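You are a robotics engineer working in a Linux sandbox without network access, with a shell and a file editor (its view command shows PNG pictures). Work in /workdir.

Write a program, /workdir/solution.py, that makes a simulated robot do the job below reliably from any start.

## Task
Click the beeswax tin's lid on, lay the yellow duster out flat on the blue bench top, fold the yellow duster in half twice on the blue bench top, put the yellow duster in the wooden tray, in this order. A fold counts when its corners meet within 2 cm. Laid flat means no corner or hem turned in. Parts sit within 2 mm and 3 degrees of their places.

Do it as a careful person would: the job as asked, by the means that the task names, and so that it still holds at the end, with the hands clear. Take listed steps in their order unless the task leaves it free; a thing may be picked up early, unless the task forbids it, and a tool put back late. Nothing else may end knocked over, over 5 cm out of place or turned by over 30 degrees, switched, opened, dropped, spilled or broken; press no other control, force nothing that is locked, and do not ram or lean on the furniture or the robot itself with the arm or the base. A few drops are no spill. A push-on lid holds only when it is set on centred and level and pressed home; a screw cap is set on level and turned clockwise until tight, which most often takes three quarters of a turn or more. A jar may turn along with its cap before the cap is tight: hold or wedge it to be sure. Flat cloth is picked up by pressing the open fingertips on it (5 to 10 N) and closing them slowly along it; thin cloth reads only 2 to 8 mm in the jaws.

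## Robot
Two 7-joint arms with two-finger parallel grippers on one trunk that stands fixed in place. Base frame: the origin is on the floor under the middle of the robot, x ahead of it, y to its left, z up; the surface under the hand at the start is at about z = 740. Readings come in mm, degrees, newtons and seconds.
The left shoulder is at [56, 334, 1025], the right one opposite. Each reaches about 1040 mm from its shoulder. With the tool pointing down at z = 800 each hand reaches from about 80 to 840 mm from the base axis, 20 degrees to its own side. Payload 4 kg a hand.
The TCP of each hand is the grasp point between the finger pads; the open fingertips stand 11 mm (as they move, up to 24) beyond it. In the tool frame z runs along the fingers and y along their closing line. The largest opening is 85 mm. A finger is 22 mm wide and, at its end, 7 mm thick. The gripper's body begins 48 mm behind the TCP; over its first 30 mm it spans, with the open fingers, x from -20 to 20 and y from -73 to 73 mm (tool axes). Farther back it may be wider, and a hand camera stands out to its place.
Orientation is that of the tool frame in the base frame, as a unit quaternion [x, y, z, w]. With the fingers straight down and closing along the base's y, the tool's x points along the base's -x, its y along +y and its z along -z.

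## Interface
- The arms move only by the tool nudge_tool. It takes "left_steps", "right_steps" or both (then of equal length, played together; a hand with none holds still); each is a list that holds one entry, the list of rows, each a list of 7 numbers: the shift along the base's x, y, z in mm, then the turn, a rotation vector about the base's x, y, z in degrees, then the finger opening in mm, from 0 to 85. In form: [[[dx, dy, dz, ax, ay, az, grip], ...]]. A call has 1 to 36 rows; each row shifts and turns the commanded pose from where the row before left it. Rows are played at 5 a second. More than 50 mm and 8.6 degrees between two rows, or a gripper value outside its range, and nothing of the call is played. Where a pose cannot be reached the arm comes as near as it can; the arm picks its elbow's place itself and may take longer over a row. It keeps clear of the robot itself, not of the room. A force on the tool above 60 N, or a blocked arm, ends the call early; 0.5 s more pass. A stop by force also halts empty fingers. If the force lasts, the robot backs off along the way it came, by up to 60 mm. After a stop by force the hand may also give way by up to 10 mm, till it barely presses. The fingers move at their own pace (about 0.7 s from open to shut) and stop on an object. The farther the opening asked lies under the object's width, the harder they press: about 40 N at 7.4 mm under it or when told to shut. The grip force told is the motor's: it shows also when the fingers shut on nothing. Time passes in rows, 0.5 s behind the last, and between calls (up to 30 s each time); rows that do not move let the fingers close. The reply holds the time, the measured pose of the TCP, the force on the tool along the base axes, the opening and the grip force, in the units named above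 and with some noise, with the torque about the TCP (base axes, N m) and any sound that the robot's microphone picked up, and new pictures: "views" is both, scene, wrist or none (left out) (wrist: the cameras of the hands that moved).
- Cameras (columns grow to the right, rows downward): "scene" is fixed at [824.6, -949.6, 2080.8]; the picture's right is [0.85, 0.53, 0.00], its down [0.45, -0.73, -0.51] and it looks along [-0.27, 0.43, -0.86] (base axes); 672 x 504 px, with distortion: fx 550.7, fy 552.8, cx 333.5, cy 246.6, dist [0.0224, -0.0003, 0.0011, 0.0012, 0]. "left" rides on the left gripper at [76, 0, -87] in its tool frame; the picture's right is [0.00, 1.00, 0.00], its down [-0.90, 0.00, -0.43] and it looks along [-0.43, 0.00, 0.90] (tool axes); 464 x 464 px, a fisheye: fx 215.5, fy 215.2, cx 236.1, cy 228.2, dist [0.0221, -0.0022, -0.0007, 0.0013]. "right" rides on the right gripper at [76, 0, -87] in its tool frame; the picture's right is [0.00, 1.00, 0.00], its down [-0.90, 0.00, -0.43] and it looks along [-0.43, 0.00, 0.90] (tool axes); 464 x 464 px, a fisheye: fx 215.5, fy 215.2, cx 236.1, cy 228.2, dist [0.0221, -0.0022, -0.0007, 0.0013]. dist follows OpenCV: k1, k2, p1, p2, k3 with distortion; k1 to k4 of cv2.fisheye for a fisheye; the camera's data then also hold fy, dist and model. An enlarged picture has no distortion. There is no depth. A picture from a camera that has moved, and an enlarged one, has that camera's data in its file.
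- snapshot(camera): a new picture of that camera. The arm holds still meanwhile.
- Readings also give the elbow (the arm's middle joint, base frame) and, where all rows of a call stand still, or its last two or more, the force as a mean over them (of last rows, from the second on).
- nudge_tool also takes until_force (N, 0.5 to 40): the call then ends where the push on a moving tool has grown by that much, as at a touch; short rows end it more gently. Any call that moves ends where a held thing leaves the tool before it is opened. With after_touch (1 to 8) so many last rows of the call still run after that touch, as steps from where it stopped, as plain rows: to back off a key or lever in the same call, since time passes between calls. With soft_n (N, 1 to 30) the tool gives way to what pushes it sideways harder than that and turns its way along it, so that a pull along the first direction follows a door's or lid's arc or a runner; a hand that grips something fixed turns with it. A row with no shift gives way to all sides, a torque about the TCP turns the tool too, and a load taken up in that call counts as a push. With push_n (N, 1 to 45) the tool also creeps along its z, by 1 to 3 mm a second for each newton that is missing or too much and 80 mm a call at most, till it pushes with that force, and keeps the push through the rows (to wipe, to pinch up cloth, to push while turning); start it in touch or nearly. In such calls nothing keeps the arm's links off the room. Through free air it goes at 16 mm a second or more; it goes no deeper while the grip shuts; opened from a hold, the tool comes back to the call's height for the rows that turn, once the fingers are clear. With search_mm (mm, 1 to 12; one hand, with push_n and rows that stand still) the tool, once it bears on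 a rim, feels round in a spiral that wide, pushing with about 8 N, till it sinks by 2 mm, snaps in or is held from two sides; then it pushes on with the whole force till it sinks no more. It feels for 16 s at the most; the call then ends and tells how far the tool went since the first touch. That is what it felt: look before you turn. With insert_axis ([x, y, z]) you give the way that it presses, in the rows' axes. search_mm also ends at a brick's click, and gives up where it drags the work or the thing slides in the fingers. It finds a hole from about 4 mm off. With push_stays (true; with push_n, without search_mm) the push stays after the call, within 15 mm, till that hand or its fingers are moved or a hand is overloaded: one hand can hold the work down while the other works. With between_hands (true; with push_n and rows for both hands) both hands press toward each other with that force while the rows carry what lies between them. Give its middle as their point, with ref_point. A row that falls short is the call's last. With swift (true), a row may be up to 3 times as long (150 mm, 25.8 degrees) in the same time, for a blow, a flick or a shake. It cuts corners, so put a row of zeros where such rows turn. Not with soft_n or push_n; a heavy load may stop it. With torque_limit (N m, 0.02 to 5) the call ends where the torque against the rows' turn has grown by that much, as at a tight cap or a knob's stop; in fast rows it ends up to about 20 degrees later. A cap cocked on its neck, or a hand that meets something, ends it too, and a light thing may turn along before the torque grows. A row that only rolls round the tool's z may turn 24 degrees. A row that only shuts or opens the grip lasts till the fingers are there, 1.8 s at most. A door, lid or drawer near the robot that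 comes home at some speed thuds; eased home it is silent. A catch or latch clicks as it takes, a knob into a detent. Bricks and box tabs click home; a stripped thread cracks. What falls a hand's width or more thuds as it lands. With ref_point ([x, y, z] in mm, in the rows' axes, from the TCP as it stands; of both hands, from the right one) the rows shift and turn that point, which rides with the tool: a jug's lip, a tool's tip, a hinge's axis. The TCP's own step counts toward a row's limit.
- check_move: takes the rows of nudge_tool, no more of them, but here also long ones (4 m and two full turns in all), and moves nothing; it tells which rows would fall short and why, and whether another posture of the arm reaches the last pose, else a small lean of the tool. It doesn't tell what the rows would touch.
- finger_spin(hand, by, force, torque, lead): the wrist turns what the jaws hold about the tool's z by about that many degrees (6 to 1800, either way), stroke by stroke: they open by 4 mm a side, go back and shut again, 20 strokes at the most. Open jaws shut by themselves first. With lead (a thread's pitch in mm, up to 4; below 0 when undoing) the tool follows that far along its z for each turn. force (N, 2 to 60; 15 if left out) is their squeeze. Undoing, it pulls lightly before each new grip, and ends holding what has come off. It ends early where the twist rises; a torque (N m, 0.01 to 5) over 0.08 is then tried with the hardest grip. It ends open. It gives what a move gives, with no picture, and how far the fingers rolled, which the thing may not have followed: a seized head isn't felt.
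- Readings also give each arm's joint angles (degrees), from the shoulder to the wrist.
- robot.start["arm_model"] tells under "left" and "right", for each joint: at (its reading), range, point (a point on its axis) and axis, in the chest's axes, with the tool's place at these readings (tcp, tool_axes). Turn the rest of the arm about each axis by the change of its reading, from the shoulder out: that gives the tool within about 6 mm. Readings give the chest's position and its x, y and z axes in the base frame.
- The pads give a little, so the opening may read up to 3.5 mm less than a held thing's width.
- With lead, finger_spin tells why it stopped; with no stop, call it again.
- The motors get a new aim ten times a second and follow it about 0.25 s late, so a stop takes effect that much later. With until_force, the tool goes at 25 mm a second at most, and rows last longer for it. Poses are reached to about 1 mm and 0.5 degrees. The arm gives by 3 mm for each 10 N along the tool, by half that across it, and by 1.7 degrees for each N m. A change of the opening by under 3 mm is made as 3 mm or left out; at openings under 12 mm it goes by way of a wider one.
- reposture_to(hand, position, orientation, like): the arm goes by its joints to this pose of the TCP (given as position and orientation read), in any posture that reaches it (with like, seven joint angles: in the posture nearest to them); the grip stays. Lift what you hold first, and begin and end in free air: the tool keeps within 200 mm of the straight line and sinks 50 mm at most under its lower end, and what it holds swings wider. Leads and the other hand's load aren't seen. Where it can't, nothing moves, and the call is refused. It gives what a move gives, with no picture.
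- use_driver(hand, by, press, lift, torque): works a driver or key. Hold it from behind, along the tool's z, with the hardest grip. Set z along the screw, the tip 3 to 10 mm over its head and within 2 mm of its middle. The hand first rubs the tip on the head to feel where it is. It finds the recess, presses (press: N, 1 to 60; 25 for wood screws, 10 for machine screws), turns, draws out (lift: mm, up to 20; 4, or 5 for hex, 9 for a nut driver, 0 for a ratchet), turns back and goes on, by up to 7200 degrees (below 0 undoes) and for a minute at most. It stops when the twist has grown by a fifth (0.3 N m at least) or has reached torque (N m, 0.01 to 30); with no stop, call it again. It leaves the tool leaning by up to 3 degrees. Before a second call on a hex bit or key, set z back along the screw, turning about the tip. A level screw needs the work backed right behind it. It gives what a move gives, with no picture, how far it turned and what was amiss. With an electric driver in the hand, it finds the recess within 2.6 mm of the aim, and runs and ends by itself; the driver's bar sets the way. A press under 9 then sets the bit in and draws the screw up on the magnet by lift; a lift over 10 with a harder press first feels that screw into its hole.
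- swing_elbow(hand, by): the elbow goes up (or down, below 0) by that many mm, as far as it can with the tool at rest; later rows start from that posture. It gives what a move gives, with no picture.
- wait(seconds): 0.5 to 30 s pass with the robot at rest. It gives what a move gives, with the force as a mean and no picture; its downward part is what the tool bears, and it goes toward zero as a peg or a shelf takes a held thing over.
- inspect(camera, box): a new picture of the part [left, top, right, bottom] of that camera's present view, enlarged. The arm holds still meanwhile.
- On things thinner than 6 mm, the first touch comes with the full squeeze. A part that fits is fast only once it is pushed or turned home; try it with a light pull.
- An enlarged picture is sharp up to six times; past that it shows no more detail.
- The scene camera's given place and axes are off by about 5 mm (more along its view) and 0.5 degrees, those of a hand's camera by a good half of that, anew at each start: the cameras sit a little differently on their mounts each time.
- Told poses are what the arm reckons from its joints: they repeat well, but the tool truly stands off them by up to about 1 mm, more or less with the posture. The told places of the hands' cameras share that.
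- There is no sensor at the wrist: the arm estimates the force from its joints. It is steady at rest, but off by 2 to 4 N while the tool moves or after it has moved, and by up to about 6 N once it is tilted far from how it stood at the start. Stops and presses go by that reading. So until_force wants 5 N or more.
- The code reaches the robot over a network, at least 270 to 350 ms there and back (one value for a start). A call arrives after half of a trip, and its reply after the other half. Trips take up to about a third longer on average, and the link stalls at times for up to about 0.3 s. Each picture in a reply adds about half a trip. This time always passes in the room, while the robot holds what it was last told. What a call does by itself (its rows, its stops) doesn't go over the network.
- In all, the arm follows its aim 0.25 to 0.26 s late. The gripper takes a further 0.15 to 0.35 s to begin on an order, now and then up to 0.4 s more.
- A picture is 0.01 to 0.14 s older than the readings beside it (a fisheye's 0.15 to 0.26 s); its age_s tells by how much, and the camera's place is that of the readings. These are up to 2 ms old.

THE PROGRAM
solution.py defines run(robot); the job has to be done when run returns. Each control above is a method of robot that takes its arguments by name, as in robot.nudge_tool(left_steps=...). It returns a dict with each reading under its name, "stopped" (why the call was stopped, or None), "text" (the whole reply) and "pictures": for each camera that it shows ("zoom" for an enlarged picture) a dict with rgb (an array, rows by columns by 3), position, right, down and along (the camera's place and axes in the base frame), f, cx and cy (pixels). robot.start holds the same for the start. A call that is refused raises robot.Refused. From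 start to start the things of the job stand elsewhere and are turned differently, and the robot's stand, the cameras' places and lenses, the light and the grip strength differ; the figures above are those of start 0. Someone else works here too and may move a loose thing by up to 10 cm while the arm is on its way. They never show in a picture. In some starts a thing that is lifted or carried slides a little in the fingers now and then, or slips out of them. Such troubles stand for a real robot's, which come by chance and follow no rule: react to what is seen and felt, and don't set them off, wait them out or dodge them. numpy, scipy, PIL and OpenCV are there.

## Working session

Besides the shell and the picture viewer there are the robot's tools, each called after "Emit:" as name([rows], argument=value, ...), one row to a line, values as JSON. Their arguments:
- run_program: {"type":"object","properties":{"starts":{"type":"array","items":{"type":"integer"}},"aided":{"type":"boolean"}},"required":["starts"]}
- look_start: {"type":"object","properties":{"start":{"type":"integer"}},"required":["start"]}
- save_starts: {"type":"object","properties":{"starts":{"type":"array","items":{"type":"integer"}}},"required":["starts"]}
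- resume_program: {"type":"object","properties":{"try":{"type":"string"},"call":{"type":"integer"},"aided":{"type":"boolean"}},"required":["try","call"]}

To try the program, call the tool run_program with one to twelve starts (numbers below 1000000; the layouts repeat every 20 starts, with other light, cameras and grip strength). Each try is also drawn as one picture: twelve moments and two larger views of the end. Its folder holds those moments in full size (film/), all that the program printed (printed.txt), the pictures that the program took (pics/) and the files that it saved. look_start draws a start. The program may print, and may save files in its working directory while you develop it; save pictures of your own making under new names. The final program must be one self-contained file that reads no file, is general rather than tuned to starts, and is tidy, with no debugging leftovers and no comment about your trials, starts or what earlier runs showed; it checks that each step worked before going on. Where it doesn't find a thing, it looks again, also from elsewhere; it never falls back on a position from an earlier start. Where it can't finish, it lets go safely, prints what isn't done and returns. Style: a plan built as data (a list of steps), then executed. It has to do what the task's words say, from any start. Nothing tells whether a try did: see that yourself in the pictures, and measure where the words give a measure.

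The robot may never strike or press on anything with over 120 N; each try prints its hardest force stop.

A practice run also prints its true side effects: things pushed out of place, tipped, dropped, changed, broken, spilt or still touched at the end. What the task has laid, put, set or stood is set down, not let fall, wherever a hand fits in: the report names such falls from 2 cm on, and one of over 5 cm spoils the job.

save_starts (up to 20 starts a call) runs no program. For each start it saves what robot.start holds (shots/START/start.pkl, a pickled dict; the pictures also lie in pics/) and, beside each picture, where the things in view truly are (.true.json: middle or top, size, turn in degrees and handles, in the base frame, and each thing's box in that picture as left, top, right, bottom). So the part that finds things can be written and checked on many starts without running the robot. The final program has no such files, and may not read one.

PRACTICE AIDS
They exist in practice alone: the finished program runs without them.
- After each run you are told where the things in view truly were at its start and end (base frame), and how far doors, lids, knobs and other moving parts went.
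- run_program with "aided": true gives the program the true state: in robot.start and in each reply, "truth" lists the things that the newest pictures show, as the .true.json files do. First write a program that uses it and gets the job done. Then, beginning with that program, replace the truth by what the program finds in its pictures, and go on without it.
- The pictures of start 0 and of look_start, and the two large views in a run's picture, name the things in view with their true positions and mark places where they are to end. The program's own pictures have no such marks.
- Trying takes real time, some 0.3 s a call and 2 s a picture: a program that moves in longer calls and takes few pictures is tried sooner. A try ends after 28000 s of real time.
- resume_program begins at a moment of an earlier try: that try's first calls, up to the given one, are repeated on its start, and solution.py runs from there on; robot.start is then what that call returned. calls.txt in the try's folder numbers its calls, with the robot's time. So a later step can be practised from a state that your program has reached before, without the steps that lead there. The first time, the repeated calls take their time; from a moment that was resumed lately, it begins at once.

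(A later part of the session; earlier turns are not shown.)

Emit:
run_program(starts=[64,65,66,67,68,69,70,71,72,73,74,75], aided=true)

```text
start 64: the program ran to its end; ended at 767 s after 380 calls; force stops 0; side effects: none; picture: runs/047_start64/film.png
truly, at the start (base frame, mm): beeswax tin middle [323.0, 221.0, 754.0], turned -9.0 degrees; beeswax lid middle [322.0, 316.0, 745.0], turned -171.0 degrees; yellow duster middle [310.0, -59.0, 762.0], its own corners [[353.0, -1.0, 741.0], [420.0, -91.0, 743.0], [278.0, -15.0, 786.0], [219.0, 17.0, 756.0]], 21% lying open; blue bench top top [528.0, -60.0, 740.0], turned -90.0 degrees; duster tray top [388.0, -473.0, 745.0], turned -96.0 degrees; pink t-shirt middle [698.0, 375.0, 776.0], its own corners (two of the hem, then the upper outer ends) [[628.0, 373.0, 746.0], [689.0, 374.0, 746.0], [728.0, 279.0, 745.0], [641.0, 456.0, 749.0]], the middle of its top edge [783.0, 377.0, 747.0], 19% lying open; wash basket middle [693.0, 370.0, 777.0], turned -90.0 degrees
truly, at the end (base frame, mm): beeswax tin middle [323.0, 220.0, 754.0], turned -9.0 degrees; beeswax lid middle [323.0, 220.0, 764.0], turned 170.0 degrees; yellow duster middle [583.0, -86.0, 753.0], its own corners [[619.0, -144.0, 741.0], [671.0, 71.0, 751.0], [474.0, -14.0, 741.0], [664.0, -250.0, 748.0]], 39% lying open; blue bench top top [528.0, -60.0, 740.0], turned -90.0 degrees; duster tray top [388.0, -473.0, 745.0], turned -96.0 degrees; wooden tray middle [388.0, -473.0, 755.0], turned -96.0 degrees; folded pink t-shirt middle [655.0, -485.0, 771.0], turned -89.0 degrees; folded pink t-shirt middle [665.0, -481.0, 750.0], turned -91.0 degrees
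click the tin's lid on: stopped in row 2 (left hand): the held thing left the tool; the commanded pose is now the measured one
CAP

start 65: the program ran to its end; ended at 724 s after 392 calls; force stops 0; side effects: none; picture: runs/047_start65/film.png
truly, at the start (base frame, mm): beeswax tin middle [448.0, 374.0, 754.0], turned 67.0 degrees; beeswax lid middle [430.0, 583.0, 745.0], turned 178.0 degrees; yellow duster middle [398.0, -13.0, 760.0], its own corners [[438.0, 36.0, 741.0], [511.0, -43.0, 741.0], [371.0, 24.0, 782.0], [320.0, 69.0, 710.0]], 22% lying open; blue bench top top [628.0, 40.0, 740.0], turned -90.0 degrees; duster tray top [489.0, -358.0, 745.0], turned -94.0 degrees; pink t-shirt middle [798.0, 475.0, 776.0], its own corners (two of the hem, then the upper outer ends) [[728.0, 473.0, 746.0], [789.0, 474.0, 746.0], [828.0, 379.0, 745.0], [741.0, 556.0, 749.0]], the middle of its top edge [883.0, 477.0, 747.0], 19% lying open; wash basket middle [793.0, 470.0, 777.0], turned -90.0 degrees
truly, at the end (base frame, mm): beeswax tin middle [449.0, 372.0, 754.0], turned 67.0 degrees; beeswax lid middle [449.0, 372.0, 764.0], turned 151.0 degrees; yellow duster middle [643.0, 2.0, 743.0], its own corners [[518.0, -187.0, 741.0], [723.0, -124.0, 742.0], [728.0, 179.0, 743.0], [473.0, 139.0, 741.0]], 80% lying open; blue bench top top [628.0, 40.0, 740.0], turned -90.0 degrees; duster tray top [489.0, -358.0, 745.0], turned -94.0 degrees; wooden tray middle [489.0, -358.0, 755.0], turned -94.0 degrees
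CAP

start 66: the program ran to its end; ended at 677 s after 377 calls; force stops 0; side effects: none; picture: runs/047_start66/film.png
truly, at the start (base frame, mm): beeswax tin middle [473.0, 363.0, 754.0], turned -121.0 degrees; beeswax lid middle [441.0, 494.0, 745.0], turned 70.0 degrees; yellow duster middle [495.0, -76.0, 761.0], its own corners [[550.0, -58.0, 741.0], [607.0, -109.0, 741.0], [477.0, -41.0, 789.0], [414.0, 11.0, 741.0]], 23% lying open; blue bench top top [678.0, -10.0, 740.0], turned -90.0 degrees; duster tray top [523.0, -404.0, 745.0], turned -95.0 degrees; pink t-shirt middle [848.0, 425.0, 776.0], its own corners (two of the hem, then the upper outer ends) [[778.0, 423.0, 746.0], [839.0, 424.0, 746.0], [878.0, 329.0, 745.0], [791.0, 506.0, 749.0]], the middle of its top edge [933.0, 427.0, 747.0], 19% lying open; wash basket middle [843.0, 420.0, 777.0], turned -90.0 degrees
truly, at the end (base frame, mm): beeswax tin middle [474.0, 364.0, 754.0], turned -120.0 degrees; beeswax lid middle [474.0, 364.0, 764.0], turned 53.0 degrees; yellow duster middle [529.0, -407.0, 753.0], its own corners [[624.0, -346.0, 746.0], [623.0, -358.0, 746.0], [617.0, -345.0, 751.0], [618.0, -340.0, 746.0]], 24% lying open; blue bench top top [678.0, -10.0, 740.0], turned -90.0 degrees; duster tray top [523.0, -404.0, 745.0], turned -95.0 degrees; wooden tray middle [523.0, -404.0, 755.0], turned -95.0 degrees
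Done.

start 67: the program ran to its end; ended at 766 s after 400 calls; force stops 1, the hardest at 60 N; side effects: none; picture: runs/047_start67/film.png
truly, at the start (base frame, mm): beeswax tin middle [493.0, 283.0, 754.0], turned -9.0 degrees; beeswax lid middle [410.0, 443.0, 745.0], turned 58.0 degrees; yellow duster middle [425.0, -65.0, 759.0], its own corners [[462.0, -9.0, 741.0], [544.0, -85.0, 741.0], [397.0, -26.0, 789.0], [397.0, 21.0, 741.0]], 22% lying open; blue bench top top [628.0, -10.0, 740.0], turned -90.0 degrees; duster tray top [492.0, -460.0, 745.0], turned -91.0 degrees; pink t-shirt middle [798.0, 426.0, 776.0], its own corners (two of the hem, then the upper outer ends) [[728.0, 423.0, 746.0], [789.0, 424.0, 746.0], [828.0, 329.0, 745.0], [741.0, 506.0, 749.0]], the middle of its top edge [883.0, 427.0, 747.0], 19% lying open; wash basket middle [793.0, 420.0, 777.0], turned -90.0 degrees
truly, at the end (base frame, mm): beeswax tin middle [494.0, 283.0, 754.0], turned -9.0 degrees; beeswax lid middle [494.0, 283.0, 764.0], turned 33.0 degrees; yellow duster middle [487.0, -37.0, 754.0], its own corners [[395.0, -111.0, 752.0], [461.0, 83.0, 791.0], [432.0, 113.0, 741.0], [498.0, -119.0, 741.0]], 31% lying open; blue bench top top [628.0, -10.0, 740.0], turned -90.0 degrees; duster tray top [492.0, -460.0, 745.0], turned -91.0 degrees; wooden tray middle [492.0, -460.0, 755.0], turned -91.0 degrees
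lay the duster out flat: the pinch did not take the cloth well
lay the duster out flat: stopped in row 13 (right hand): the force on the tool passed its limit at 60 N (the readings are from after the stop); the commanded pose is now the measured one
CAP

start 68: the program ran to its end; ended at 750 s after 397 calls; force stops 0; side effects: none; picture: runs/047_start68/film.png
truly, at the start (base frame, mm): beeswax tin middle [421.0, 158.0, 754.0], turned -163.0 degrees; beeswax lid middle [379.0, 302.0, 745.0], turned 162.0 degrees; yellow duster middle [337.0, -4.0, 761.0], its own corners [[374.0, 42.0, 741.0], [456.0, -35.0, 750.0], [317.0, 27.0, 785.0], [254.0, 99.0, 741.0]], 22% lying open; blue bench top top [528.0, -10.0, 740.0], turned -90.0 degrees; duster tray top [380.0, -414.0, 745.0], turned -94.0 degrees; pink t-shirt middle [698.0, 425.0, 776.0], its own corners (two of the hem, then the upper outer ends) [[628.0, 423.0, 746.0], [689.0, 424.0, 746.0], [728.0, 329.0, 745.0], [641.0, 506.0, 749.0]], the middle of its top edge [783.0, 427.0, 747.0], 19% lying open; wash basket middle [693.0, 420.0, 777.0], turned -90.0 degrees
truly, at the end (base frame, mm): beeswax tin middle [518.0, 149.0, 754.0], turned -175.0 degrees; beeswax lid middle [518.0, 149.0, 764.0], turned 53.0 degrees; yellow duster middle [292.0, -98.0, 742.0], its own corners [[436.0, 42.0, 741.0], [395.0, -274.0, 741.0], [328.0, -241.0, 741.0], [263.0, 58.0, 741.0]], 64% lying open; blue bench top top [528.0, -10.0, 740.0], turned -90.0 degrees; duster tray top [380.0, -414.0, 745.0], turned -94.0 degrees; wooden tray middle [380.0, -414.0, 755.0], turned -94.0 degrees; folded pink t-shirt middle [655.0, -435.0, 771.0], turned -89.0 degrees; folded pink t-shirt middle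 [665.0, -431.0, 750.0], turned -91.0 degrees
click the tin's lid on: the tin or its lid is not where it was seen
lay the duster out flat: something hard lies under the fingers
lay the duster out flat: stopped in row 2 (left hand): the arm was blocked (arm near the other arm); the commanded pose is now the measured one
CAP

start 69: the program ran to its end; ended at 731 s after 408 calls; force stops 0; side effects: none; picture: runs/047_start69/film.png
truly, at the start (base frame, mm): beeswax tin middle [446.0, 88.0, 754.0], turned -104.0 degrees; beeswax lid middle [411.0, 249.0, 745.0], turned -35.0 degrees; yellow duster middle [440.0, -221.0, 761.0], its own corners [[475.0, -160.0, 741.0], [558.0, -252.0, 744.0], [412.0, -189.0, 799.0], [359.0, -136.0, 741.0]], 21% lying open; blue bench top top [628.0, -160.0, 740.0], turned -90.0 degrees; duster tray top [477.0, -574.0, 745.0], turned -84.0 degrees
truly, at the end (base frame, mm): beeswax tin middle [447.0, 87.0, 754.0], turned -104.0 degrees; beeswax lid middle [447.0, 87.0, 764.0], turned -55.0 degrees; yellow duster middle [422.0, -172.0, 729.0], its own corners [[315.0, -332.0, 659.0], [322.0, -11.0, 661.0], [579.0, -13.0, 741.0], [561.0, -326.0, 741.0]], 76% lying open; blue bench top top [628.0, -160.0, 740.0], turned -90.0 degrees; duster tray top [477.0, -574.0, 745.0], turned -84.0 degrees; wooden tray middle [477.0, -574.0, 755.0], turned -84.0 degrees
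CAP

start 70: the program ran to its end; ended at 749 s after 391 calls; force stops 0; side effects: none; picture: runs/047_start70/film.png
truly, at the start (base frame, mm): beeswax tin middle [370.0, 455.0, 754.0], turned 32.0 degrees; beeswax lid middle [380.0, 320.0, 745.0], turned 149.0 degrees; yellow duster middle [387.0, -122.0, 763.0], its own corners [[420.0, -77.0, 741.0], [500.0, -141.0, 741.0], [359.0, -86.0, 790.0], [350.0, -51.0, 741.0]], 21% lying open; blue bench top top [578.0, -60.0, 740.0], turned -90.0 degrees; duster tray top [414.0, -450.0, 745.0], turned -90.0 degrees
truly, at the end (base frame, mm): beeswax tin middle [372.0, 456.0, 754.0], turned 32.0 degrees; beeswax lid middle [372.0, 456.0, 764.0], turned 173.0 degrees; yellow duster middle [564.0, -94.0, 748.0], its own corners [[541.0, -25.0, 742.0], [651.0, -124.0, 765.0], [565.0, 34.0, 761.0], [451.0, -21.0, 742.0]], 49% lying open; blue bench top top [578.0, -60.0, 740.0], turned -90.0 degrees; duster tray top [414.0, -450.0, 745.0], turned -90.0 degrees; wooden tray middle [414.0, -450.0, 755.0], turned -90.0 degrees; folded pink t-shirt middle [705.0, -485.0, 771.0], turned -89.0 degrees; folded pink t-shirt middle [715.0, -481.0, 750.0], turned -91.0 degrees
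CAP

start 71: the program ran to its end; ended at 836 s after 477 calls; force stops 0; side effects: none; picture: runs/047_start71/film.png
truly, at the start (base frame, mm): beeswax tin middle [466.0, 39.0, 754.0], turned -71.0 degrees; beeswax lid middle [320.0, 204.0, 745.0], turned -135.0 degrees; yellow duster middle [312.0, -114.0, 760.0], its own corners [[363.0, -78.0, 741.0], [432.0, -149.0, 741.0], [239.0, -83.0, 774.0], [212.0, -52.0, 710.0]], 22% lying open; blue bench top top [528.0, -110.0, 740.0], turned -90.0 degrees; duster tray top [383.0, -520.0, 745.0], turned -85.0 degrees; pink t-shirt middle [698.0, 325.0, 776.0], its own corners (two of the hem, then the upper outer ends) [[628.0, 323.0, 746.0], [689.0, 324.0, 746.0], [728.0, 229.0, 745.0], [641.0, 406.0, 749.0]], the middle of its top edge [783.0, 327.0, 747.0], 19% lying open; wash basket middle [693.0, 320.0, 777.0], turned -90.0 degrees
truly, at the end (base frame, mm): beeswax tin middle [469.0, 34.0, 754.0], turned -73.0 degrees; beeswax lid middle [469.0, 34.0, 764.0], turned 111.0 degrees; yellow duster middle [394.0, -532.0, 753.0], its own corners [[471.0, -450.0, 746.0], [467.0, -447.0, 752.0], [466.0, -447.0, 753.0], [466.0, -458.0, 752.0]], 23% lying open; blue bench top top [528.0, -110.0, 740.0], turned -90.0 degrees; duster tray top [384.0, -521.0, 745.0], turned -85.0 degrees; wooden tray middle [384.0, -521.0, 755.0], turned -85.0 degrees; folded pink t-shirt middle [655.0, -535.0, 771.0], turned -89.0 degrees; folded pink t-shirt middle [665.0, -531.0, 750.0], turned -91.0 degrees; pink t-shirt middle [698.0, 325.0, 776.0], its own corners (two of the hem, then the upper outer ends) [[628.0, 323.0, 746.0], [689.0, 324.0, 746.0], [728.0, 229.0, 745.0], [641.0, 406.0, 749.0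]], the middle of its top edge [783.0, 327.0, 747.0], 19% lying open; wash basket middle [693.0, 320.0, 777.0], turned -90.0 degrees
click the tin's lid on: the lid did not go home
Done.

start 72: the program ran to its end; ended at 762 s after 393 calls; force stops 0; side effects: none; picture: runs/047_start72/film.png
truly, at the start (base frame, mm): beeswax tin middle [461.0, 304.0, 754.0], turned -93.0 degrees; beeswax lid middle [405.0, 452.0, 745.0], turned -135.0 degrees; yellow duster middle [412.0, -126.0, 759.0], its own corners [[443.0, -81.0, 741.0], [530.0, -141.0, 751.0], [385.0, -83.0, 780.0], [327.0, -26.0, 742.0]], 23% lying open; blue bench top top [628.0, -60.0, 740.0], turned -90.0 degrees; duster tray top [486.0, -452.0, 745.0], turned -89.0 degrees; pink t-shirt middle [798.0, 376.0, 776.0], its own corners (two of the hem, then the upper outer ends) [[728.0, 373.0, 746.0], [789.0, 374.0, 746.0], [828.0, 279.0, 745.0], [741.0, 456.0, 749.0]], the middle of its top edge [883.0, 377.0, 747.0], 19% lying open
truly, at the end (base frame, mm): beeswax tin middle [463.0, 305.0, 754.0], turned -93.0 degrees; beeswax lid middle [463.0, 305.0, 764.0], turned -158.0 degrees; yellow duster middle [642.0, -56.0, 743.0], its own corners [[500.0, -235.0, 741.0], [745.0, -194.0, 744.0], [736.0, 116.0, 751.0], [496.0, 73.0, 760.0]], 85% lying open; blue bench top top [628.0, -60.0, 740.0], turned -90.0 degrees; duster tray top [486.0, -452.0, 745.0], turned -89.0 degrees; wooden tray middle [486.0, -452.0, 755.0], turned -89.0 degrees
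CAP

start 73: the program ran to its end; ended at 756 s after 405 calls; force stops 0; side effects: none; picture: runs/047_start73/film.png
truly, at the start (base frame, mm): beeswax tin middle [530.0, 389.0, 754.0], turned 95.0 degrees; beeswax lid middle [590.0, 219.0, 745.0], turned 104.0 degrees; yellow duster middle [545.0, -94.0, 764.0], its own corners [[579.0, -31.0, 741.0], [656.0, -115.0, 741.0], [534.0, -68.0, 801.0], [489.0, -5.0, 743.0]], 20% lying open; blue bench top top [728.0, -10.0, 740.0], turned -90.0 degrees; duster tray top [574.0, -466.0, 745.0], turned -87.0 degrees
truly, at the end (base frame, mm): beeswax tin middle [534.0, 390.0, 754.0], turned 94.0 degrees; beeswax lid middle [534.0, 390.0, 764.0], turned 123.0 degrees; yellow duster middle [524.0, -133.0, 732.0], its own corners [[433.0, -28.0, 661.0], [418.0, -295.0, 671.0], [688.0, -289.0, 741.0], [646.0, 11.0, 741.0]], 72% lying open; blue bench top top [728.0, -10.0, 740.0], turned -90.0 degrees; duster tray top [574.0, -466.0, 745.0], turned -87.0 degrees; wooden tray middle [574.0, -466.0, 755.0], turned -87.0 degrees
CAP

start 74: the program ran to its end; ended at 747 s after 410 calls; force stops 0; side effects: none; picture: runs/047_start74/film.png
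truly, at the start (base frame, mm): beeswax tin middle [466.0, 183.0, 754.0], turned -140.0 degrees; beeswax lid middle [433.0, 377.0, 745.0], turned -174.0 degrees; yellow duster middle [469.0, -131.0, 762.0], its own corners [[509.0, -91.0, 741.0], [581.0, -162.0, 741.0], [440.0, -96.0, 791.0], [440.0, -51.0, 745.0]], 22% lying open; blue bench top top [678.0, -60.0, 740.0], turned -90.0 degrees; duster tray top [518.0, -420.0, 745.0], turned -90.0 degrees
truly, at the end (base frame, mm): beeswax tin middle [468.0, 181.0, 754.0], turned -140.0 degrees; beeswax lid middle [468.0, 181.0, 764.0], turned 158.0 degrees; yellow duster middle [676.0, -87.0, 748.0], its own corners [[613.0, -43.0, 742.0], [592.0, 11.0, 741.0], [651.0, 17.0, 744.0], [746.0, -131.0, 767.0]], 50% lying open; blue bench top top [678.0, -60.0, 740.0], turned -90.0 degrees; duster tray top [518.0, -420.0, 745.0], turned -90.0 degrees; wooden tray middle [518.0, -420.0, 755.0], turned -90.0 degrees
CAP

start 75: the program ran to its end; ended at 734 s after 425 calls; force stops 0; side effects: none; picture: runs/047_start75/film.png
truly, at the start (base frame, mm): beeswax tin middle [577.0, 95.0, 754.0], turned 21.0 degrees; beeswax lid middle [464.0, 385.0, 745.0], turned 66.0 degrees; yellow duster middle [517.0, -182.0, 761.0], its own corners [[574.0, -162.0, 741.0], [627.0, -221.0, 741.0], [506.0, -140.0, 784.0], [422.0, -112.0, 741.0]], 23% lying open; blue bench top top [678.0, -110.0, 740.0], turned -90.0 degrees; duster tray top [531.0, -482.0, 745.0], turned -92.0 degrees; pink t-shirt middle [848.0, 326.0, 776.0], its own corners (two of the hem, then the upper outer ends) [[778.0, 323.0, 746.0], [839.0, 324.0, 746.0], [878.0, 229.0, 745.0], [791.0, 406.0, 749.0]], the middle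 of its top edge [933.0, 327.0, 747.0], 19% lying open; wash basket middle [843.0, 320.0, 777.0], turned -90.0 degrees
truly, at the end (base frame, mm): beeswax tin middle [579.0, 92.0, 754.0], turned 20.0 degrees; beeswax lid middle [579.0, 92.0, 764.0], turned 32.0 degrees; yellow duster middle [645.0, -195.0, 742.0], its own corners [[486.0, -306.0, 741.0], [495.0, -57.0, 741.0], [749.0, -30.0, 748.0], [744.0, -294.0, 762.0]], 79% lying open; blue bench top top [678.0, -110.0, 740.0], turned -90.0 degrees; duster tray top [530.0, -488.0, 745.0], turned -90.0 degrees; wooden tray middle [530.0, -488.0, 755.0], turned -90.0 degrees
CAP
```

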